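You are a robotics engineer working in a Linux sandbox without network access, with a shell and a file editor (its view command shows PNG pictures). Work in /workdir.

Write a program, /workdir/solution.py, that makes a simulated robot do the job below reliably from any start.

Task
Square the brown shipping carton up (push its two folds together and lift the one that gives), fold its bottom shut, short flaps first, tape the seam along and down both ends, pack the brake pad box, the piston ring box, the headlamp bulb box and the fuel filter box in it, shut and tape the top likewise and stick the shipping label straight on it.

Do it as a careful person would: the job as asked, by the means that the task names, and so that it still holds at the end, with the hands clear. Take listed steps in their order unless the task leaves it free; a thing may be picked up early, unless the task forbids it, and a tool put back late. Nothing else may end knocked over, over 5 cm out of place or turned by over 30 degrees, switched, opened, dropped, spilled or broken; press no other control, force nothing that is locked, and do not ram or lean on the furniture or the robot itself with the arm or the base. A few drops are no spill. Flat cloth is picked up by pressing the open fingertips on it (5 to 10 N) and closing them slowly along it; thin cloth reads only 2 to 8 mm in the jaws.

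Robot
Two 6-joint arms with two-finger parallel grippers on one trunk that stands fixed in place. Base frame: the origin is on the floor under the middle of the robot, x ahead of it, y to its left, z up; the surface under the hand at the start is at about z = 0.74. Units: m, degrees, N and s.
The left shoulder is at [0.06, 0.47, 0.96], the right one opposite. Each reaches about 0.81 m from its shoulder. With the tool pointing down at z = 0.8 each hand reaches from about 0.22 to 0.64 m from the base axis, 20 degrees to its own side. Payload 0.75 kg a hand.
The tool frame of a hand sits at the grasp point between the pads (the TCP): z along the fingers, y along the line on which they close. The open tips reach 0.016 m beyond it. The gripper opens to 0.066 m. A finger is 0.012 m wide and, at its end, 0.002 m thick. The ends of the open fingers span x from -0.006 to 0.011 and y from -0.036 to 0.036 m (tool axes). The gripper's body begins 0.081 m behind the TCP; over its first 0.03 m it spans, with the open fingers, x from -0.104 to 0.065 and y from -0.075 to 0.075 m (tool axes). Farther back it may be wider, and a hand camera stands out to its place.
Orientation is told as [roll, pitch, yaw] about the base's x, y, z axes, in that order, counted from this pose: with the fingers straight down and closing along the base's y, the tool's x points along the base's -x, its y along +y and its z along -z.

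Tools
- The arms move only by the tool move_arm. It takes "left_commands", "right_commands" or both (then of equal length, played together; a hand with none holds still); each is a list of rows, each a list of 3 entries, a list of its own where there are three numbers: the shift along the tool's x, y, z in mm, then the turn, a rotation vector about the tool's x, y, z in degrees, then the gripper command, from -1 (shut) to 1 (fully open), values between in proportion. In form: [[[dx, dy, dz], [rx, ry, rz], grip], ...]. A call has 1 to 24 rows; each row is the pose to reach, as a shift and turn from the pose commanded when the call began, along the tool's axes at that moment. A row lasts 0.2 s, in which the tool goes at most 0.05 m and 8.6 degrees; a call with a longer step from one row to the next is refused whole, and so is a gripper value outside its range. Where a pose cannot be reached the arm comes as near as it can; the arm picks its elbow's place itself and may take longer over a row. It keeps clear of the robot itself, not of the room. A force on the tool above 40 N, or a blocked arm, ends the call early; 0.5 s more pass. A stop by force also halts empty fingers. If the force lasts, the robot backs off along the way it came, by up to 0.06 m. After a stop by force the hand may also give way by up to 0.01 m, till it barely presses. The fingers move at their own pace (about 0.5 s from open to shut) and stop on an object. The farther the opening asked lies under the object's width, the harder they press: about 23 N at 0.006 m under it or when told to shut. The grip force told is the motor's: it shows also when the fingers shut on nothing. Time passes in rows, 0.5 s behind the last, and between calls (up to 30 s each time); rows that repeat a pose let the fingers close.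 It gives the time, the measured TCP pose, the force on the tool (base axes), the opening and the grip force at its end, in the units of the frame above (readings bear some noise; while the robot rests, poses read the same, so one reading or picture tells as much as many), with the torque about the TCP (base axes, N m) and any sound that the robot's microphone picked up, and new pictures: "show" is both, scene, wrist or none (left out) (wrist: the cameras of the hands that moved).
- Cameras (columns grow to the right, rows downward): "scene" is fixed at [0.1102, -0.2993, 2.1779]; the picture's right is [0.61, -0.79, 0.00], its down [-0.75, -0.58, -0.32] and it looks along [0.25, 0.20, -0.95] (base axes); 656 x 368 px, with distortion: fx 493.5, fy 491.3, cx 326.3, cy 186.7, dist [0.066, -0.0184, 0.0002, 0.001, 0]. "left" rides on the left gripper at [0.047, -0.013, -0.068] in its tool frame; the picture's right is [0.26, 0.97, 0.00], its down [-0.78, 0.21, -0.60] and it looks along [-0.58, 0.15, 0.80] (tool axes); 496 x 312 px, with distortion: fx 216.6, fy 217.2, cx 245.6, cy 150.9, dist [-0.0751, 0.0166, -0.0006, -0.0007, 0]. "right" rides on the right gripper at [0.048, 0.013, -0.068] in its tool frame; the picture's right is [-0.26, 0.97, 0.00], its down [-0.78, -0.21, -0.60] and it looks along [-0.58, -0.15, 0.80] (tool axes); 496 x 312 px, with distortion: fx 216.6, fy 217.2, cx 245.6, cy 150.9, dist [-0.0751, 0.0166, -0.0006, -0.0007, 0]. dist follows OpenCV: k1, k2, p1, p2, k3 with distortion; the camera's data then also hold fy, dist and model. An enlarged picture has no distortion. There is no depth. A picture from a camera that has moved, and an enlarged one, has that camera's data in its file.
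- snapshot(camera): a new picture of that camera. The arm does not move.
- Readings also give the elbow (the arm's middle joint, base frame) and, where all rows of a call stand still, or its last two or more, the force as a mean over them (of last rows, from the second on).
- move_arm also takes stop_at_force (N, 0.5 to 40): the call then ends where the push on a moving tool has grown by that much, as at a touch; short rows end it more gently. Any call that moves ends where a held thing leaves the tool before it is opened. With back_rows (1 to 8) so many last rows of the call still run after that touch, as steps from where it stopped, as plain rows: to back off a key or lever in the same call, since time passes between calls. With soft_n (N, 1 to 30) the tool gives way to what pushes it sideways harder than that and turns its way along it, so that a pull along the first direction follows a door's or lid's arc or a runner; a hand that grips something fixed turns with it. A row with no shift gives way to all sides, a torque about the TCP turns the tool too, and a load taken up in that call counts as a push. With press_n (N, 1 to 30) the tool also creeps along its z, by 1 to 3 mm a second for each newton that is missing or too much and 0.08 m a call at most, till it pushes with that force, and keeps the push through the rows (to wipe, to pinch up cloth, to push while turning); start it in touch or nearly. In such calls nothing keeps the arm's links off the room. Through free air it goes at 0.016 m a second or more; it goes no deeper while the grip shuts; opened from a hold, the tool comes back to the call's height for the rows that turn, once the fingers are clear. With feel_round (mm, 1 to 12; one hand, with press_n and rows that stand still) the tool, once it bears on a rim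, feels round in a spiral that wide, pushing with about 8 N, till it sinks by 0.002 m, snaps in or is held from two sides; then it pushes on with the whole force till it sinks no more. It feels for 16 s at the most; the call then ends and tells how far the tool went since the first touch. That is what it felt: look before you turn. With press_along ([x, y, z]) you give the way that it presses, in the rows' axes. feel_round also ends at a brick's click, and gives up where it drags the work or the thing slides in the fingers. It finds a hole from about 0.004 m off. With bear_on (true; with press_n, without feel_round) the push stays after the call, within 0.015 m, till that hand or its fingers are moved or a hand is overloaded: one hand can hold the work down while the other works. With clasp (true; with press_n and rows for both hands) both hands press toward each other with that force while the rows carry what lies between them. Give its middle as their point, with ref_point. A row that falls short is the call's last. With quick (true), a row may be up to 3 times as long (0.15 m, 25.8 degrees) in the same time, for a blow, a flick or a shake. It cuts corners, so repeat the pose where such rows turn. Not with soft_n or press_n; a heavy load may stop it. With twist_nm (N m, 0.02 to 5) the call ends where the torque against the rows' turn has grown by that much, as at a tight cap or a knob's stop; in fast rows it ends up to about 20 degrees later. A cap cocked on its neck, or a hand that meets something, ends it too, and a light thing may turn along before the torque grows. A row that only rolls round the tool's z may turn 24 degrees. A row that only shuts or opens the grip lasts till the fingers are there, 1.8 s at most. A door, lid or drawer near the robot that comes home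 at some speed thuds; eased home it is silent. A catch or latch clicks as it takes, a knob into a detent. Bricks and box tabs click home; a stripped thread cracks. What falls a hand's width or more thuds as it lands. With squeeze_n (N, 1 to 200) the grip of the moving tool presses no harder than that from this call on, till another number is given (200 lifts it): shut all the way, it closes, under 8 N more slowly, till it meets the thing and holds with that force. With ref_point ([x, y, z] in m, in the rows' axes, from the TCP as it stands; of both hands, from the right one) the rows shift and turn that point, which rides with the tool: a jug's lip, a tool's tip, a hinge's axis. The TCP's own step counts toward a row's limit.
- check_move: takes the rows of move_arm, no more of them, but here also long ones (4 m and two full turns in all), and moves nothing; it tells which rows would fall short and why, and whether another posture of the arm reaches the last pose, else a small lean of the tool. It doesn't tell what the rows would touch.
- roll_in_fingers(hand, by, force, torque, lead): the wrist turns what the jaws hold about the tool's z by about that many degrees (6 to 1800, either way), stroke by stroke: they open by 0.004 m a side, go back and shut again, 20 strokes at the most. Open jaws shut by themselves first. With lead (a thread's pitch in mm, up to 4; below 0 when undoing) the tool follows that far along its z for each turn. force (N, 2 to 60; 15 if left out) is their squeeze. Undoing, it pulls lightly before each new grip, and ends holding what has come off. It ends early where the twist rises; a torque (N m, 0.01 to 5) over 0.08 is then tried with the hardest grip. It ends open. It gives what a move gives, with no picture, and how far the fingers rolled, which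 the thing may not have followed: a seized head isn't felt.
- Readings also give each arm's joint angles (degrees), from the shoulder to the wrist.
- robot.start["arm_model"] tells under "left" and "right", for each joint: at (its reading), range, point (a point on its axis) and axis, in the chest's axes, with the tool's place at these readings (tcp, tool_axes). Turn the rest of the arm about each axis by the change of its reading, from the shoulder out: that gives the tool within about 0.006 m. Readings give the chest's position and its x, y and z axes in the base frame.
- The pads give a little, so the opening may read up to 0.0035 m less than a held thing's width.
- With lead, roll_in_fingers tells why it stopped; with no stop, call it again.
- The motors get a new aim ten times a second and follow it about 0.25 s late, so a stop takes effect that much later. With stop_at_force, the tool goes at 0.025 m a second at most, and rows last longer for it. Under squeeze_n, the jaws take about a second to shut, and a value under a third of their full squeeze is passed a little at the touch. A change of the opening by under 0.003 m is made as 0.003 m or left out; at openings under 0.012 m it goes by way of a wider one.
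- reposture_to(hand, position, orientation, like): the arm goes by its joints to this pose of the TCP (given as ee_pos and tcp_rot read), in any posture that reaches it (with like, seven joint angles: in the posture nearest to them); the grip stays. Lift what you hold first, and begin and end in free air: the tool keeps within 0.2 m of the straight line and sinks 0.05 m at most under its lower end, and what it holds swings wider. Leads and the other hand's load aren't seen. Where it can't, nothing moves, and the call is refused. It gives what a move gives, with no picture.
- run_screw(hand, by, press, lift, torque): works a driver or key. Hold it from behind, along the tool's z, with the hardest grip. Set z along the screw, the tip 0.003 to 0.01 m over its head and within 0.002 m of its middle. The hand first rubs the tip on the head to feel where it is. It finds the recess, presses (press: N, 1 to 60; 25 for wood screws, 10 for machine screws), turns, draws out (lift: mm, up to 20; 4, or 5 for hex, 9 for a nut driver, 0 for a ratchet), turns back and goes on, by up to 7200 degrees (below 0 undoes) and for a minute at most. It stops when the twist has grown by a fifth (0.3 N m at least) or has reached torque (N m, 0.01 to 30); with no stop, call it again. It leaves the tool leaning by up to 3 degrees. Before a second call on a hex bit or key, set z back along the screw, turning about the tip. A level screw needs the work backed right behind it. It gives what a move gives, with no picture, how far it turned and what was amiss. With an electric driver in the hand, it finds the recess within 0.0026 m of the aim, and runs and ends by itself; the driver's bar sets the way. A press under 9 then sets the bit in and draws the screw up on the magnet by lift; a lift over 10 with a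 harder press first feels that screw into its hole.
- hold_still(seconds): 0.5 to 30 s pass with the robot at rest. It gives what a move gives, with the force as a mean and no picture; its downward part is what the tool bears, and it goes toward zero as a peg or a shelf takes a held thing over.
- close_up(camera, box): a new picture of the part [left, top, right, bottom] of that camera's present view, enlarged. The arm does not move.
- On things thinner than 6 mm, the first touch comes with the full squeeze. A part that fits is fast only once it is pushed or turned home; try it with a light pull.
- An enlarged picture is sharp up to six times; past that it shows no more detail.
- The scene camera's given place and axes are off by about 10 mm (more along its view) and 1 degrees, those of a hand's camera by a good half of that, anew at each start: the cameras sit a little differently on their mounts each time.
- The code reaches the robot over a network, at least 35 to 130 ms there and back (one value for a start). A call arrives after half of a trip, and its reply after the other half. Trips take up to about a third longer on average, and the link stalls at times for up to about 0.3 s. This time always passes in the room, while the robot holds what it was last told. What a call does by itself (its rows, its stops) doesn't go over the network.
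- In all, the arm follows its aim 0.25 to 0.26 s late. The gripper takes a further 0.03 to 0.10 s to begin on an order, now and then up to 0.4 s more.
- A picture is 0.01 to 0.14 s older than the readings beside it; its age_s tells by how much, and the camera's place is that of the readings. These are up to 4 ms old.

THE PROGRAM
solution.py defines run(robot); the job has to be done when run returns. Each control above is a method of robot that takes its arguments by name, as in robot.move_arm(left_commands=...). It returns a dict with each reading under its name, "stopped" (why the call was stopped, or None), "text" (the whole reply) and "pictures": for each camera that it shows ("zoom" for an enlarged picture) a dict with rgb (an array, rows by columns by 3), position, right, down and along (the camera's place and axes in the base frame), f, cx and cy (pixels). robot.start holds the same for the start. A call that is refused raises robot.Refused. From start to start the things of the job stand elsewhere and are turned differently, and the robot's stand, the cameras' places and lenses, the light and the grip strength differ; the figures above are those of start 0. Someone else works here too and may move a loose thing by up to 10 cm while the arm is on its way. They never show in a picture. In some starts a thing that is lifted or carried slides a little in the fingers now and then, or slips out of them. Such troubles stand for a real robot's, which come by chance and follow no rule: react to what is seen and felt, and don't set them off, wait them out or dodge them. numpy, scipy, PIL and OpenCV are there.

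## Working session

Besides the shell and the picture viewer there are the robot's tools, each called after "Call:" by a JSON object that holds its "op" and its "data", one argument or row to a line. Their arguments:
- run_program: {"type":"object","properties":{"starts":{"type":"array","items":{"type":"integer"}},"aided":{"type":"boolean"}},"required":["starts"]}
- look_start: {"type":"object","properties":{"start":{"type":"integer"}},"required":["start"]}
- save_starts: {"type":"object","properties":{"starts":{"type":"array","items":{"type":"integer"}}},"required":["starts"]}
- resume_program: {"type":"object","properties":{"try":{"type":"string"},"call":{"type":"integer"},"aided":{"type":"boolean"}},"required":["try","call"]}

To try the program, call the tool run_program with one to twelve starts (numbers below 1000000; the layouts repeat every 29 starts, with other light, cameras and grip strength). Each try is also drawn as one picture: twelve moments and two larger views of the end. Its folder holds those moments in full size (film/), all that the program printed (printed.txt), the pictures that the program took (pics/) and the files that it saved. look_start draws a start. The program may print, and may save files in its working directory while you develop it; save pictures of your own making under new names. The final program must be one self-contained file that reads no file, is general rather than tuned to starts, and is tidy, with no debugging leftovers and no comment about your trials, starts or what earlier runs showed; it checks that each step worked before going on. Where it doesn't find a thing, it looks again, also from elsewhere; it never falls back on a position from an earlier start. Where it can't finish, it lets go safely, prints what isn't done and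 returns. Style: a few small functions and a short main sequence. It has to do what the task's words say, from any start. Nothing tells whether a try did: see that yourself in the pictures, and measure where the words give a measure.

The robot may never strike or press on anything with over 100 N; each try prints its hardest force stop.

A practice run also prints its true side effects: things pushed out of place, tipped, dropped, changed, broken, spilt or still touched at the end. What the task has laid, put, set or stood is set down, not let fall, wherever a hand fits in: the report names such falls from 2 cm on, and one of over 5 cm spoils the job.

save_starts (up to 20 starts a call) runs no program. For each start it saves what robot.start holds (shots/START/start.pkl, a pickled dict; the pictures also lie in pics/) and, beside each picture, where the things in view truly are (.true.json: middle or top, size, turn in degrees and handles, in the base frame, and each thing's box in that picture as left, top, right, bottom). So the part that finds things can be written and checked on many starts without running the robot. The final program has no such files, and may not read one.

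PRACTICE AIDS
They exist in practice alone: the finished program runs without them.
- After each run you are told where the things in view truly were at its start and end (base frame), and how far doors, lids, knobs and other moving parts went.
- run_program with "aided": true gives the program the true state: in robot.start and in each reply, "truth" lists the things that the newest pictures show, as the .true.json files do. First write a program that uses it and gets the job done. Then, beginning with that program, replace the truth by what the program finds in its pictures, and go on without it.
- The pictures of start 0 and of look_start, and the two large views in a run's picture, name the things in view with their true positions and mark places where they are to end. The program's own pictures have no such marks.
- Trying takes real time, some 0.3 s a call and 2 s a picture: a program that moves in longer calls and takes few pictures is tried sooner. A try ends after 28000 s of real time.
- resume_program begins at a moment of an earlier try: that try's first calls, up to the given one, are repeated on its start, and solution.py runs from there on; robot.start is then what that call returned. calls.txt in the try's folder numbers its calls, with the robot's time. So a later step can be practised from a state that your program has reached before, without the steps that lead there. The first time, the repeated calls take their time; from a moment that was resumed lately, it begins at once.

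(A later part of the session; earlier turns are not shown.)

```bash
cd /workdir; ls; wc -l src/*.py
```

```text
__pycache__
b.py
br.py
dry.py
dry2.py
dryhooks.py
e1.py
e10.py
e11.py
e12.py
e13.py
e14.py
e15.py
e16.py
e17.py
e18.py
e19.py
e2.py
e20.py
e21.py
e3.py
e4.py
e5.py
e6.py
e7.py
e8.py
e9.py
k1.py
k2.py
k3.py
k4.py
lay.py
lg.sh
lib.py
mk.sh
mont.py
pics
rect.py
rooms.py
runs
shots
solution.py
src
src_c8
start0
v
x1.py
x10.py
x11.py
x2.py
x3.py
x4.py
x5.py
x6.py
x7.py
x8.py
x9.py
  372 src/core.py
  172 src/dev.py
  581 src/job.py
   66 src/things.py
 1191 total
```

```bash
cd /workdir; cat src/core.py
```

```text
"""Squares up a shipping carton, tapes its bottom, packs it, tapes its top and labels it.

Lengths are in metres, angles in degrees and poses are 4 x 4 matrices in the base frame.
A hand's pose is that of the point between its fingertips.
"""
from contextlib import suppress
from dataclasses import dataclass, replace
from itertools import cycle, groupby, product

import cv2
import numpy as np
from numpy.linalg import inv, norm
from scipy.spatial.transform import Rotation

X, Y, Z = np.eye(3)
LEFT, RIGHT = 'left', 'right'
SIDE = {LEFT: 1, RIGHT: -1}
SHUT, OPEN = -1.0, 1.0
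TABLE = 0.74
DOWN = np.diag([-1.0, 1.0, -1.0])


class Trouble(Exception):
    """A step did not go as it should."""


# ---------------------------------------------------------------- geometry

def vec(*values):
    return np.array(values, float)


def unit(v):
    return v / norm(v)


def heading(az):
    return vec(np.cos(np.radians(az)), np.sin(np.radians(az)), 0)


def azimuth(v):
    return np.degrees(np.arctan2(v[1], v[0]))


def wrapped(angle, period=360):
    return (angle + period / 2) % period - period / 2


def turn(axis, angle):
    return cv2.Rodrigues(unit(axis) * np.radians(angle))[0]


def turn_vector(rotation):
    return Rotation.from_matrix(rotation).as_rotvec(degrees=True)


def lean(az, tilt, roll=0):
    """Fingers `tilt` off straight down toward `az`; with no roll they close level, camera below."""
    return turn(Z, az) @ turn(Y, -tilt) @ DOWN @ turn(Z, roll)


def pose(point, rotation=np.eye(3)):
    frame = np.eye(4)
    frame[:3, :3], frame[:3, 3] = rotation, point
    return frame


def at(frame, points):
    return np.asarray(points, float) @ frame[:3, :3].T + frame[:3, 3]


def shifted(frame, shift):
    return pose(frame[:3, 3] + shift, frame[:3, :3])


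def backed(frame, distance):
    return shifted(frame, -distance * frame[:3, 2])


def turned(frame, pivot, axis, angle):
    return pose(pivot, turn(axis, angle)) @ shifted(frame, -pivot)


def blend(a, b, share):
    rotation = cv2.Rodrigues(np.radians(turn_vector(a[:3, :3].T @ b[:3, :3])) * share)[0]
    return pose(a[:3, 3] + share * (b[:3, 3] - a[:3, 3]), a[:3, :3] @ rotation)


def apart(a, b):
    return norm(a[:3, 3] - b[:3, 3]), norm(turn_vector(a[:3, :3].T @ b[:3, :3]))


def sweep(first, last, step=10):
    return np.linspace(first, last, int(abs(last - first) / step) + 2)


def box_distance(points, frame, half):
    beyond = np.abs(at(inv(frame), points)) - half
    return norm(np.maximum(beyond, 0), axis=-1) + np.minimum(beyond.max(-1), 0)


# ---------------------------------------------------------------- the arms

SHOULDER = {hand: vec(0.06, 0.47 * side, 0.96) for hand, side in SIDE.items()}
UPPER_ARM, FOREARM, HAND, TIP, REACH = vec(0.06, 0, 0.3), 0.3, 0.216, 0.016, 0.59
LOWEST, HIGHEST = vec(-175, -104, 2, -175, -105, -175), vec(175, 70, 178, 175, 126, 175)
STIFFNESS = vec(80, 210, 210, 25, 80, 8)  # N m per radian
SAG, MOST_GIVE = 0.006, 0.062
HAND_BALLS = np.array([(0, y, z, r) for y, z, r in ((0, -0.16, 0.04), (0, -0.216, 0.04))]
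                      + [(0, s * y, z, r) for s in (-1, 1) for y, z, r in
                         ((0.03, -0.008, 0.008), (0.03, -0.055, 0.02), (0.055, -0.118, 0.028))]
                      + [(-0.08, 0, -0.115, 0.028), (0.04, 0, -0.115, 0.028)])


def joint_frames(hand, joints):
    """Each joint's axis and a point on it, and the hand's pose."""
    roll = -SIDE[hand] * Z
    point, rotation, axes, points = SHOULDER[hand], np.eye(3), [], []
    links = (0 * Z, UPPER_ARM, FOREARM * Z, 0 * Z, 0 * Z, HAND * Z)
    for angle, axis, link in zip(joints, (roll, Y, Y, roll, Y, roll), links):
        axes.append(rotation @ axis)
        points.append(point)
        rotation = rotation @ turn(axis, angle)
        point = point + rotation @ link
    return np.array(axes), np.array(points), pose(point, rotation)


def arm_balls(hand, joints):
    """Centres and radii of balls that fill the arm."""
    _, points, frame = joint_frames(hand, joints)
    links = np.vstack([np.linspace(points[k], points[k + 1], 6) for k in (1, 2)])
    return np.vstack([links, at(frame, HAND_BALLS[:, :3])]), np.r_[[0.045] * len(links), HAND_BALLS[:, 3]]


def postures(hand, frame):
    """Both sets of joint angles that give this pose."""
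    side, upper = SIDE[hand], norm(UPPER_ARM)
    wrist = frame[:3, 3] - HAND * frame[:3, 2] - SHOULDER[hand]
    span = min(norm(wrist), upper + FOREARM - 1e-6)
    rise = np.arctan2(norm(wrist[:2]), wrist[2]) - np.arccos((upper ** 2 + span ** 2 - FOREARM ** 2) / (2 * upper * span))
    bend = np.arccos((span ** 2 - upper ** 2 - FOREARM ** 2) / (2 * upper * FOREARM))
    crank = np.arctan2(UPPER_ARM[0], UPPER_ARM[2])
    arm = vec(-side * azimuth(wrist), np.degrees(rise - crank), np.degrees(bend + crank))
    rest = (turn(Z, azimuth(wrist)) @ turn(Y, arm[1] + arm[2])).T @ frame[:3, :3]
    first, last = -side * azimuth(rest[:, 2]), -side * azimuth(rest[2] * vec(-1, 1, 1))
    pitch = np.degrees(np.arccos(np.clip(rest[2, 2], -1, 1)))
    return np.r_[arm, first, pitch, last], np.r_[arm, wrapped(first + 180), -pitch, wrapped(last + 180)]


def following(hand, frame, joints):
    """The posture for this pose that a smooth move from these joint angles ends in."""
    return joints + min((wrapped(other - joints) for other in postures(hand, frame)), key=norm)


def joint_room(hand, path, joints):
    """How far the joints stay from their limits along a path begun in this posture."""
    room = np.inf
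    for a, b in zip(path[:1] + path, path):
        for share in np.linspace(0, 1, int(apart(a, b)[1] / 15) + 2)[1:]:
            joints = following(hand, blend(a, b, share), joints)
            room = min(room, *(joints - LOWEST), *(HIGHEST - joints))
    return room


def stretch(hand, frame):
    return norm(backed(frame, HAND)[:3, 3] - SHOULDER[hand])


def seconds_for(hand, a, b, speed, spin):
    """A nearly straight arm has to bend slowly, or the friction of its elbow reads as a blow."""
    spans = stretch(hand, a), stretch(hand, b)
    return max(*np.divide(apart(a, b), (speed, spin)), np.ptp(spans) / np.interp(max(spans), (0.53, 0.57, REACH), (0.25, 0.06, 0.025)))


def within_reach(hand, frame, tool=(0, 0, 0)):
    """The pose, leant toward the shoulder about the fingertips or a tool as far as the arm's length and swing call for."""
    pivot = at(frame, tool)
    axis, best, least = np.cross(SHOULDER[hand] - pivot, pivot - backed(frame, HAND)[:3, 3]), frame, np.inf
    for angle in range(60):
        leant = turned(frame, pivot, axis, angle)
        excess = 1000 * max(stretch(hand, leant) - REACH, 0) + max(postures(hand, leant)[0][1] + 4 - HIGHEST[1], 0)
        if excess >= least:
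            break
        best, least = leant, excess
    return best


def raised(joints, angle):
    """The posture lifted at the shoulder, but not so far that the wrist comes over it."""
    wrist = turn(Y, joints[1]) @ (UPPER_ARM + turn(Y, joints[2]) @ Z * FOREARM)
    return joints - vec(0, np.clip(np.degrees(np.arctan2(wrist[0], wrist[2])) - 25, 0, angle), 0, 0, 0, 0)


def between(route):
    """Postures a few degrees apart along a way through these."""
    return route[:1] + [joints for a, b in zip(route, route[1:])
                        for joints in np.linspace(a, b, int(np.ceil(np.abs(b - a).max() / 6)) + 1)[1:]]


def opened(width):
    """The gripper command for this opening."""
    return min(OPEN, width / 0.033 - 1)


class Arms:
    """Moves the hands along paths of poses and keeps track of what they were told."""

    def __init__(self, robot):
        self.robot, self.reading, self.heard = robot, robot.start, ''
        self.grips = {hand: OPEN for hand in SIDE}
        self.aim = {hand: self.pose(hand) for hand in SIDE}
        self.lag = {hand: SAG * Z for hand in SIDE}
        self.tool = {hand: 0 * Z for hand in SIDE}  # the point of each hand that is steered and that pushes
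        self.obstacles = {}

    def pose(self, hand):
        rotation = Rotation.from_euler('xyz', self.reading[hand + '_tcp_rot'], degrees=True).as_matrix()
        return backed(pose(self.reading[hand + '_ee_pos'], rotation @ DOWN), -TIP)

    def joints(self, hand):
        return np.delete(self.reading[hand + '_joint angles'], 2).astype(float)

    def opening(self, hand):
        return self.reading[hand + '_finger_gap']

    def goal(self, hand):
        return shifted(self.aim[hand], -self.lag[hand])

    def error(self, hand, goal):
        return at(goal, self.tool[hand]) - at(self.pose(hand), self.tool[hand])

    def call(self, name, hands, **arguments):
        self.reading = getattr(self.robot, name)(**arguments)
        self.heard += ' '.join(line for line in self.reading['text'].splitlines() if line.startswith('heard'))
        if self.reading['stopped']:
            self.aim.update({hand: self.pose(hand) for hand in hands})
            raise Trouble(self.reading['stopped'])

    def play(self, rows, **options):
        """Sends one pose for each row and hand."""
        for first in range(0, len(next(iter(rows.values()))), 24):
            commands = {}
            for hand, frames in rows.items():
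                start = inv(backed(self.aim[hand], TIP))
                steps = [start @ backed(frame, TIP) for frame in frames[first:first + 24]]
                commands[hand + '_commands'] = [
                    [(1000 * step[:3, 3]).tolist(), turn_vector(step[:3, :3]).tolist(), self.grips[hand]] for step in steps]
                self.aim[hand] = frames[first:first + 24][-1]
            self.call('move_arm', rows, **commands, **options)

    def move(self, paths, speed=0.15, spin=35):
        """Follows a pose or a list of poses for each hand named; two lists go in step."""
        paths = {hand: [self.aim[hand]] + [within_reach(hand, shifted(frame, self.lag[hand]), self.tool[hand])
                                           for frame in np.reshape(path, (-1, 4, 4))] for hand, path in paths.items()}
        rows = {hand: [] for hand in paths}
        for k in range(1, len(next(iter(paths.values())))):
            seconds = max(seconds_for(hand, path[k - 1], path[k], speed, spin) for hand, path in paths.items())
            count = max(1, int(np.ceil(seconds / 0.2)))
            for hand, path in paths.items():
                rows[hand] += [blend(path[k - 1], path[k], (row + 1) / count) for row in range(count)]
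        self.play(rows)

    def relax(self, hands=SIDE):
        self.lag.update({hand: SAG * Z for hand in hands})

    def shift(self, shifts, speed=0.15):
        """Moves from where the hands are, whatever they were pressing toward."""
        self.relax(shifts)
        self.move({hand: [self.pose(hand), shifted(self.pose(hand), shift)] for hand, shift in shifts.items()}, speed)

    def reach(self, paths, speed=0.12, tolerance=0.002):
        """Moves through free air and then makes up for the sag and friction of the joints."""
        self.move(paths, speed)
        goals = {hand: self.goal(hand) for hand in paths}
        for hand in paths:
            if norm(self.error(hand, self.aim[hand])) > 0.04:  # rows are relative, and the robot has lost their origin
                self.reposture(hand, following(hand, self.aim[hand], self.joints(hand)))
        for _ in range(3):
            errors = {hand: self.error(hand, goal) for hand, goal in goals.items()}
            errors = {hand: error for hand, error in errors.items() if norm(error) > tolerance}
            if not errors:
                break
            for hand, error in errors.items():
                self.lag[hand] = np.clip(self.lag[hand] + 0.8 * error, (-0.015, -0.015, -0.001), (0.015, 0.015, 0.025))
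            self.move({hand: goals[hand] for hand in errors})

    def track(self, frames, pushes=None):
        """Moves on under load and makes up in the next move for what the hands fell short by, except along a push."""
        pushes = pushes or {hand: 0 * Z for hand in frames}
        self.move({hand: self.pushing(hand, frame, pushes[hand]) for hand, frame in frames.items()}, 0.08, 25)
        for hand, frame in frames.items():
            error, way = self.error(hand, frame), pushes[hand] / (norm(pushes[hand]) + 1e-9)
            self.lag[hand] = np.clip(self.lag[hand] + 0.6 * (error - error @ way * way), -0.035, 0.035)

    def touch(self, frames):
        """Sets fingertips down on what lies at these poses and gives the heights at which they came to rest."""
        for hand in frames:
            self.lag[hand][2] = SAG
        self.move({hand: self.pushing(hand, frame, -7 * Z) for hand, frame in frames.items()}, 0.03)
        return {hand: self.pose(hand)[2, 3] for hand in frames}

    def wait(self, seconds):
        self.play({hand: [self.aim[hand]] * round(seconds / 0.2) for hand in SIDE})

    def withdraw(self):
        """Draws both hands back from whatever they were at, and up."""
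        self.relax()
        for hand in SIDE:
            frame = self.pose(hand)
            rise = np.clip(TABLE + 0.33 - frame[2, 3], 0, 0.12)
            for way in (backed(frame, rise / 2), shifted(backed(frame, rise / 2), rise * Z)):
                with suppress(Trouble):
                    self.move({hand: way}, 0.08)

    def pushing(self, hand, frame, force):
        """The pose to aim for so that the soft joints push with this force at `frame`."""
        frame = within_reach(hand, frame, self.tool[hand])
        axes, points, _ = joint_frames(hand, following(hand, frame, self.joints(hand)))
        levers = np.cross(axes, frame[:3, 3] - points)
        give = np.cross(axes, at(frame, self.tool[hand]) - points) @ force / STIFFNESS
        give *= min(1, MOST_GIVE / (norm(give @ levers) + 1e-9))
        return pose(frame[:3, 3] + give @ levers, cv2.Rodrigues(give @ axes)[0] @ frame[:3, :3])

    def grip(self, grips, rows=3, **options):
        self.grips.update({hand: float(grip) for hand, grip in grips.items()})
        self.play({hand: [self.aim[hand]] * rows for hand in grips}, **options)

    def clearance(self, hand, route):
        """The least room between the arm and its surroundings on a way through these postures."""
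        centres, radii = (np.concatenate(part) for part in zip(*(arm_balls(hand, joints) for joints in between(route))))
        other = LEFT if hand == RIGHT else RIGHT
        others, other_radii = arm_balls(other, self.joints(other))
        room = [box_distance(centres, *box) for box in self.obstacles.values()]
        room.append((norm(centres[:, None] - others, axis=-1) - other_radii).min(1))
        return (np.min(room, axis=0) - radii).min()

    def reposture(self, hand, joints):
        frame = joint_frames(hand, joints)[2]
        angles = Rotation.from_matrix(frame[:3, :3] @ DOWN).as_euler('xyz', degrees=True)
        try:
            self.call('reposture_to', [hand], hand=hand, position=backed(frame, TIP)[:3, 3].tolist(),
                      orientation=angles.tolist(), like=np.insert(joints, 2, 0).tolist())
        except self.robot.Refused as refusal:
            raise Trouble(str(refusal))
        self.aim[hand] = frame

    def swing(self, hand, goal):
        """Goes by the joints to a posture, lifting the arm over what lies between."""
        start = self.joints(hand)
        if np.allclose(start, goal):
            return
        enough = min(0.04, self.clearance(hand, [start]), self.clearance(hand, [goal])) - 0.004
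        best, room = None, -np.inf
        for up, down in sorted(product((0, 12, 25, 40, 60), repeat=2), key=sum):
            route = [start, raised(start, up), raised(goal, down), goal]
            if room < enough and (found := self.clearance(hand, route)) > room:
                best, room = route, found
        self.relax([hand])
        # Rows cannot steer the wrist where it is straight, so that part is left to the joints.
        for straight, part in groupby(between(best)[1:], key=lambda joints: abs(joints[4]) < 15):
            part = list(part)
            if straight:
                for joints in part[::-6][::-1]:
                    self.reposture(hand, joints)
            else:
                self.move({hand: [joint_frames(hand, joints)[2] for joints in part]}, 0.24, 42)

    def travel(self, hand, *path):
        """Goes to the start of a path, in the posture from which all of it can be followed."""
        path = [within_reach(hand, frame) for frame in path]
        self.swing(hand, max(postures(hand, path[0]), key=lambda joints: min(joint_room(hand, path, joints), 12)
                             - 0.01 * norm(joints - self.joints(hand))))
```

```bash
cd /workdir; cat src/things.py; cat src/dev.py; cat b.py; cat x9.py; cat lg.sh
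```

```text
# ---------------------------------------------------------------- the things

NEAR, FAR, RIGHT_FLAP, LEFT_FLAP = range(4)
LONG_FLAPS = {LEFT: LEFT_FLAP, RIGHT: RIGHT_FLAP}
FLAP, FACE, FLOOR = 0.086, 0.053, -0.045
BOARD = TABLE + 0.009
BRAKE, RING, BULB, FILTER = 'brake pad box', 'piston ring box', 'headlamp bulb box', 'fuel filter box'
GOODS = {BRAKE: vec(0.085, 0.052, 0.03), RING: vec(0.075, 0.055, 0.022),
         BULB: vec(0.078, 0.04, 0.04), FILTER: vec(0.088, 0.038, 0.038)}
LABEL = vec(0.114, 0.076)
# The gun's frame lies in its roller, with x from the handle to the roller and z up when it lies on its side.
GUN_HANDLE = vec(-0.234, 0.035, 0)
GUN_GRIP = pose(vec(-0.184, 0.035, -0.018), lean(0, 10, 180))
GUN_HELD = pose(vec(-0.191, 0.042, -0.018), lean(0, 44, 180))  # lifted, it swings until the handle rests on the hand


@dataclass(frozen=True)
class Carton:
    """The carton, with the end that is worked on up or, when it lies, toward the robot."""
    x: float
    y: float
    az: float
    shear: float = 90
    lying: bool = False
    based: bool = False  # whether the other end is shut
    flaps: tuple = (0, 0, 0, 0)

    @property
    def level(self):
        """The frame in its middle with x along the seam and z up."""
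        height = 0.004 + 0.085 * np.sin(np.radians(self.shear)) if self.lying else FACE if self.based else 0.137
        return pose(vec(self.x, self.y, TABLE + height), turn(Z, self.az))

    @property
    def frame(self):
        """The frame in its middle with x along the seam and z toward the end that is worked on."""
        return self.level @ pose(0 * Z, turn(X, -90 * self.lying))

    @property
    def half_length(self):
        return 0.124 + 0.085 * abs(np.cos(np.radians(self.shear)))

    def point(self, along, across, up):
        return at(self.level, (along, across, up))

    def hinge(self, flap):
        """The frame in the middle of a flap's hinge, with x out of the carton and y along the hinge."""
        side = 1 if flap in (FAR, LEFT_FLAP) else -1
        if flap in (NEAR, FAR):
            middle, out = vec(0.12 * side, 0, 0.047), self.shear - 90 * side
        else:
            middle, out = 0.085 * side * heading(self.shear) + 0.051 * Z, 90 * side
        return self.frame @ pose(middle + 0.002 * heading(out), turn(Z, out))

    def on_flap(self, flap, angle, radius, off=0.0):
        """A point this far from a flap's hinge and `off` its outer face, were it folded by this angle."""
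        return at(self.hinge(flap), turn(Y, -angle) @ vec(off, 0, radius))

    def bounds(self):
        skew, spread = np.radians(self.shear), FLAP * np.sin(np.radians(max(0, -min(self.flaps))))
        top = FACE + (0 if min(self.flaps) > 85 else FLAP)
        bottom = FACE + (0 if self.based else FLAP)
        return (backed(self.frame, (bottom - top) / 2),
                vec(self.half_length, 0.004 + 0.085 * np.sin(skew) + spread, (top + bottom) / 2))


# ================================================================ development shim (not in the final program)
import pickle, base64, builtins, traceback, time
from PIL import Image
np.set_printoptions(precision=3, suppress=True, linewidth=220)
TRUTH, FRESH, DEV = {}, {}, dict(n=0, step='', shots=0)
def log(*a):
    with open('log.txt', 'a') as f: builtins.print(*a, file=f)
print = log

class Spy:
    """Wraps the robot: counts calls, keeps the truth, saves pictures."""
    def __init__(s, robot): s.robot, s.start, s.Refused = robot, robot.start, robot.Refused; s.note(robot.start)
    def note(s, r):
        if 'left_ee_pos' in r: DEV['last'] = {k: v for k, v in r.items() if k != 'pictures'}
        if r.get('truth') and r.get('pictures'):
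            FRESH.clear(); FRESH.update({t['name'].replace('brown shipping carton ', ''): t for t in r['truth']}); TRUTH.update(FRESH)
        return r
    def __getattr__(s, name):
        def f(**k):
            DEV['n'] += 1
            try: r = s.note(getattr(s.robot, name)(**k))
            except s.Refused as e: log('   REFUSED', DEV['n'], name, str(e)[:300]); raise
            extra = [l for l in r.get('text', '').split('\n') if not l.startswith(('left_', 'right_', 'chest', 'time_s', 'stops so', 'left joints allow', 'right joints allow')) and l.strip()]
            if extra and name not in ('snapshot', 'close_up') and not all(l.startswith('heard') for l in extra): log('   NOTE', DEV['n'], ' | '.join(extra)[:300])
            return r
        return f

def native():
    """Carton from the truth: frame (x to left wall, y to back wall, z to top), shear, flap angles."""
    s = TRUTH['left wall']['now']
    for k in ('back wall', 'right wall', 'left wall'):
        if k in FRESH: s = 180 - FRESH[k]['now'] if k == 'back wall' else FRESH[k]['now']
    e = vec(-np.cos(np.radians(s)), np.sin(np.radians(s)), 0); o = vec(e[1], -e[0], 0)
    mid = {'left': .12 * X + .002 * o, 'right': -.12 * X - .002 * o, 'back': .085 * e + .002 * Y, 'front': -.085 * e - .002 * Y}
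    A, B = [], []
    for src in (FRESH, TRUTH):
        for w, p in mid.items():
            if w + ' wall' in src: A.append(p); B.append(src[w + ' wall']['centre'])
            for end, sg in (('top', 1), ('bottom', -1)):
                if f'{w} {end} flap' in src: A.append(p + sg * Z * (.047 if w in ('left', 'right') else .051)); B.append(src[f'{w} {end} flap']['pivot'])
        if len(A) >= 4: break
    A, B = np.array(A), np.array(B)
    R = Rotation.align_vectors(B - B.mean(0), A - A.mean(0))[0].as_matrix()
    return pose(B.mean(0) - R @ A.mean(0), R), s

def true_carton(based):
    N, s = native(); end = 'top' if based else 'bottom'
    lying = abs(N[2, 2]) < .7
    up = N[:3, 2] * (1 if based else -1)
    if not lying and up[2] < 0: end = 'bottom' if based else 'top'; up = -up
    sx = 1 if N[:3, 0] @ heading(60) > 0 else -1
    x = N[:3, 0] * sx; sy = 1 if np.cross(up, x) @ N[:3, 1] > 0 else -1
    names = ('right', 'left')[::sx] + ('front', 'back')[::sy]
    fl = tuple(TRUTH.get(f'{w} {end} flap', {}).get('now', 0) for w in names)
    DEV['tilt'] = round(np.degrees(np.arcsin(abs(N[2, 2])) if lying else np.arccos(min(1, abs(N[2, 2])))), 1); DEV['z'] = N[2, 3].round(3)
    return Carton(N[0, 3], N[1, 3], azimuth(x), s if sx * sy < 0 else 180 - s, lying, based and end == 'top', fl)

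def true_gun(y=Y):
    if 'red tape gun' not in TRUTH:
        t = TRUTH['shipping label']; L = pose(vec(*t['centre'][:2], .778), turn(Z, t['yaw'] + 90)); return L @ pose(vec(-.155, -.164, 0) - GUN_HANDLE)
    t = TRUTH['red tape gun']; h = np.array(t['handles'][0]); d = unit(np.array(t['centre']) - h)
    z = unit(np.cross(d, y)); R = np.column_stack([d, np.cross(z, d), z]) @ turn(Z, -10.25)
    return pose(h - R @ GUN_HANDLE, R)

def show(c): return f'({c.x:.3f},{c.y:.3f}) az {c.az:.0f} sh {c.shear:.0f}{" lying" * bool(c.lying)}{" based" * bool(c.based)}' + (f' tilt {DEV.get("tilt")} z {DEV.get("z")}' if DEV.get('tilt', 0) > .5 else '') + (f' fl {np.round(c.flaps).astype(int)}' if max(abs(f - 90) for f in c.flaps) > 1.5 else '')

def inside(c):
    out = []
    for k in GOODS:
        if k in TRUTH and c.based:
            p = at(inv(c.frame), TRUTH[k]['centre'])
            if abs(p[0]) < .15 and abs(p[1]) < .12: out.append(f'{k.split()[-2]}{"" if k in FRESH else "?"} {(p * 1000).round().astype(int)} y{wrapped(TRUTH[k]["yaw"] - c.az, 180):.0f}' + (f' t{TRUTH[k]["tilt"]}' if TRUTH[k]['tilt'] else ''))
    return ' '.join(out)

def changed(t):
    t = t.replace('?', '').replace('-0', '0'); same = t == DEV.get('inside'); DEV['inside'] = t; return '' if same else t

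class TruthSight:
    def __init__(s, robot): s.robot = robot; s.view = robot.snapshot(camera='scene')['pictures']['scene']
    def hidden(s, points, centres, radii):
        eye = s.view['position']; d = points - eye; L = norm(d, axis=1); d /= L[:, None]
        t = np.clip(d @ (centres - eye).T, 0, L[:, None])
        return (norm(eye + d[:, None] * t[..., None] - centres, axis=-1) < radii + .02).any(1)
    def shot(s, tag, centre=None, size=.3):
        p = s.robot.snapshot(camera='scene')['pictures']['scene']; fresh = dict(FRESH); out = dict(scene=p)
        if centre is not None and SAVE:
            d = centre - p['position']; u = vec(d @ p['right'], d @ p['down']) / (d @ p['along']) * p['f'] + (p['cx'], p['cy']); r = size / norm(d) * p['f']
            H, W = p['rgb'].shape[:2]
            out['zoom'] = s.robot.close_up(camera='scene', box=[int(max(0, u[0] - r)), int(max(0, u[1] - r * .75)), int(min(W, u[0] + r)), int(min(H, u[1] + r * .75))])['pictures']['zoom']
            FRESH.update(fresh)
        if SAVE:
            name = f'{DEV["n"]:04d}_{DEV["step"]}_{tag}'; Image.fromarray(out.get('zoom', p)['rgb']).save(name + '.png')
            pickle.dump(dict(out, truth=dict(TRUTH), fresh=dict(FRESH), last=DEV['last']), open(name + '.pkl', 'wb'))
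    def carton(s, guess):
        s.shot('carton', guess.level[:3, 3]); c = true_carton(guess.based); log(DEV['n'], 'look', show(c), inside(c)); return c
    def flat_carton(s): s.shot('flat'); return true_carton(False)
    def gun(s): s.shot('gun'); return true_gun()
    def held_gun(s, guess): s.shot('held', guess[:3, 3] + .1 * Z); return true_gun(guess[:3, 1])
    def goods(s):
        s.shot('goods'); return {k: pose(TRUTH[k]['centre'], turn(Z, TRUTH[k]['yaw'])) for k in GOODS}
    def box(s, k):
        s.shot('box'); return pose(TRUTH[k]['centre'], turn(Z, TRUTH[k]['yaw']))
    def label(s):
        t = TRUTH['shipping label']; return pose(t['centre'], turn(Z, t['yaw'] + 90))
if 'Sight' not in globals() or USE_TRUTH: Sight = TruthSight

def see(job, tag, size=.2, up=.06):
    if "DRY" in globals(): return
    global SAVE; was, SAVE = SAVE, True; TruthSight.shot(job.sight, tag, job.carton.level[:3, 3] + up * Z, size); SAVE = was

def probe(arms, tag=''):
    job = DEV['job']
    if 'DRY' in globals(): return
    arms.robot.snapshot(camera='scene'); c = true_carton(job.carton.based); S = inv(c.level); r = arms.reading
    hands = [f'{h[0].upper()} {(at(S, arms.pose(h)[:3, 3]) * 1000).round().astype(int)} F{(S[:3, :3] @ r[h + "_ft_force"]).round().astype(int)} g{arms.opening(h) * 1000:.0f}' for h in SIDE]
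    now = show(c); same = now == DEV.get('shown'); DEV['shown'] = now
    hands = [t for h, t in zip(SIDE, hands) if DEV.get(h) is None or norm(DEV[h] - arms.pose(h)[:3, 3]) > .002]; DEV.update({h: arms.pose(h)[:3, 3] for h in SIDE})
    if DEV['step'] == 'tape_seam': hands = []
    log(' ', DEV['n'], tag, *hands, '' if same else now, changed(inside(c)) if DEV['step'] == 'pack' else '', *([DEV['extra'](arms, c)] if DEV.get('extra') else []))

def gun_extra(arms, c):
    if arms.opening(LEFT) > .05 or arms.opening(LEFT) < .01 or 'red tape gun' not in FRESH: return ''
    G = inv(c.frame) @ true_gun(-arms.pose(LEFT)[:3, 1]); x = G[:3, 0]; H = inv(true_gun(-arms.pose(LEFT)[:3, 1])) @ arms.pose(LEFT)
    h = ' '.join(l[7:] for l in arms.reading['text'].splitlines() if l.startswith('heard'))
    E = at(inv(c.frame) @ arms.pose(LEFT), arms.tool[LEFT])
    return f'GUN {(G[:3, 3] * 1000).round().astype(int)} est {(E * 1000).round().astype(int)} lean {np.degrees(np.arctan2(-x[0], -x[2])):.0f} side {np.degrees(np.arcsin(-x[1])):.0f} piv {np.degrees(np.arctan2(H[0, 2], -H[2, 2])):.0f} tw {np.degrees(np.arcsin(H[1, 2])):.0f} F{(c.frame[:3, :3].T @ arms.reading["left_ft_force"]).round().astype(int)} d{(following(LEFT, arms.aim[LEFT], arms.joints(LEFT)) - arms.joints(LEFT)).round().astype(int)} {h}'
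def label_extra(arms, c):
    l = FRESH.get('shipping label')
    return l and f"LABEL {(at(inv(c.frame), l['centre']) * 1000).round().astype(int)} yaw {wrapped(l['yaw'] + 90 - c.az, 180):.0f} tilt {l['tilt']}"
DEV['extra'] = lambda arms, c: (label_extra if 'label' in DEV['step'] else gun_extra)(arms, c)

_play = Arms.play
def play(s, rows, **o):
    if DEV['step'] not in VERBOSE or 'DRY' in globals(): return _play(s, rows, **o)
    n = len(next(iter(rows.values())))
    for k in range(0, n, CHUNK):
        try: _play(s, {h: f[k:k + CHUNK] for h, f in rows.items()}, **o)
        finally:
            if not DEV.get('quiet'): probe(s)
Arms.play = play
_reach = Arms.reach
def reach(s, *a, **k):
    DEV['quiet'] = True
    try: _reach(s, *a, **k)
    finally: DEV['quiet'] = False
    if DEV['step'] in VERBOSE: probe(s, 'reached')
Arms.reach = reach
_swing = Arms.swing
def swing(s, *a, **k):
    DEV['quiet'] = True
    try: _swing(s, *a, **k)
    finally: DEV['quiet'] = False
Arms.swing = swing

def run(robot):
    robot = Spy(robot); job = DEV['job'] = Job(robot); first = 0
    if 'STATE' in globals():
        st = pickle.loads(base64.b64decode(STATE)); first = st['k']; DEV['n'] += st['n']
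        job.__dict__.update(st['job']); job.arms.__dict__.update(st['arms']); TRUTH.update({**st['truth'], **TRUTH})
        if job.carton: job.carton = Carton(**job.carton)
        if 'sight' in st and not USE_TRUTH: job.sight.__dict__.update(st['sight'])
    for k, step in list(enumerate(STEPS + (None,)))[first:]:
        j = {a: b for a, b in job.__dict__.items() if a not in ('arms', 'sight')}
        if job.carton: j['carton'] = dict(job.carton.__dict__)
        with open('state.pkl', 'ab') as f: pickle.dump(dict(k=k, n=DEV['n'], job=j, truth=dict(TRUTH), q={h: job.arms.joints(h) for h in SIDE}, arms={a: b for a, b in job.arms.__dict__.items() if a not in ('robot', 'reading')}, sight={a: b for a, b in job.sight.__dict__.items() if a not in ('robot', 'arms', 'view')}), f)
        if step is None or k > LAST: break
        DEV['step'] = step.__name__; log(f'== {k} {step.__name__} call {DEV["n"]} t={job.arms.reading["time_s"]}')
        try: step(job)
        except Exception: log(traceback.format_exc()[-400:]); break
    log('== end call', DEV['n'], 't', job.arms.reading['time_s'])
#!/usr/bin/env python3
"""Builds solution.py for development: b.py [-r RUN[:START] STEP] [-l LAST] [-v step,step] [-c CHUNK] [-s] [-p] [-x extra.py]"""
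import argparse, glob, pickle, base64, os
a = argparse.ArgumentParser(); a.add_argument('-r', nargs=2); a.add_argument('-l', type=int, default=99); a.add_argument('-v', default='none'); a.add_argument('-c', type=int, default=24)
a.add_argument('-s', action='store_true'); a.add_argument('-p', action='store_true'); a.add_argument('-x'); a.add_argument('-o', default='solution.py'); a = a.parse_args()
R = lambda f: open('/workdir/src/' + f).read() if os.path.exists('/workdir/src/' + f) else ''
head = f'\nVERBOSE, CHUNK, LAST, SAVE, USE_TRUTH = {a.v.split(",")!r}, {a.c}, {a.l}, {a.s}, {not a.p}\n'
if a.r:
    n, _, st = a.r[0].partition(":"); d = glob.glob(f"/workdir/runs/{int(n):03d}_" + (f"start{st}" if st else "*"))[0]; f = open(d + '/state.pkl', 'rb'); got = None
    while True:
        try: s = pickle.load(f)
        except EOFError: break
        if s['k'] == int(a.r[1]): got = s
    head += 'STATE = ' + repr(base64.b64encode(pickle.dumps(got))) + '\n'; print('resume', os.path.basename(d), 'call', got['n'])
open('/workdir/' + a.o, 'w').write(R('core.py') + R('things.py') + R('see.py') + R('job.py') + head + R('dev.py') + (open(a.x).read() if a.x else ''))
NL, NF, FF = -20, 6.5, 7
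def wall_views(job):
    arms, c = job.arms, job.carton
    arms.shift({RIGHT: -0.1 * heading(c.az + 90)})
    c = job.look(); see(job, 'top', .2); arms.grip({LEFT: OPEN, RIGHT: OPEN}, 1)
    for hand, end, az in ((LEFT, 1, -150), (RIGHT, -1, 30)):
        f = pose(at(c.frame, (end * .19, .04 * end, .075)), lean(c.az + az, 70)); f = pose(at(c.frame, (end * .18, .06 * end, .07)), lean(c.az + az, 15, 180)); arms.travel(hand, f)
        Image.fromarray(arms.robot.snapshot(camera=hand)['pictures'][hand]['rgb']).save(f'wall{end}.png')
STEPS = STEPS[:18] + (wall_views,)
#!/bin/bash
# lg.sh [run] : logs of a run, shortened
r=${1:-$(ls runs | tail -1 | cut -c1-3)}
for d in runs/${r}_*; do echo "# $d"; sed -e 's/ tilt 0.0//; s/ fl \[0 0 0 0\]//; s/; the commanded pose is now the measured one//; s/  */ /g; s/\[ /[/g' $d/log.txt | cut -c1-${W:-170} | grep -v '^ *[~^]*$' | head -${N:-70}; done
```

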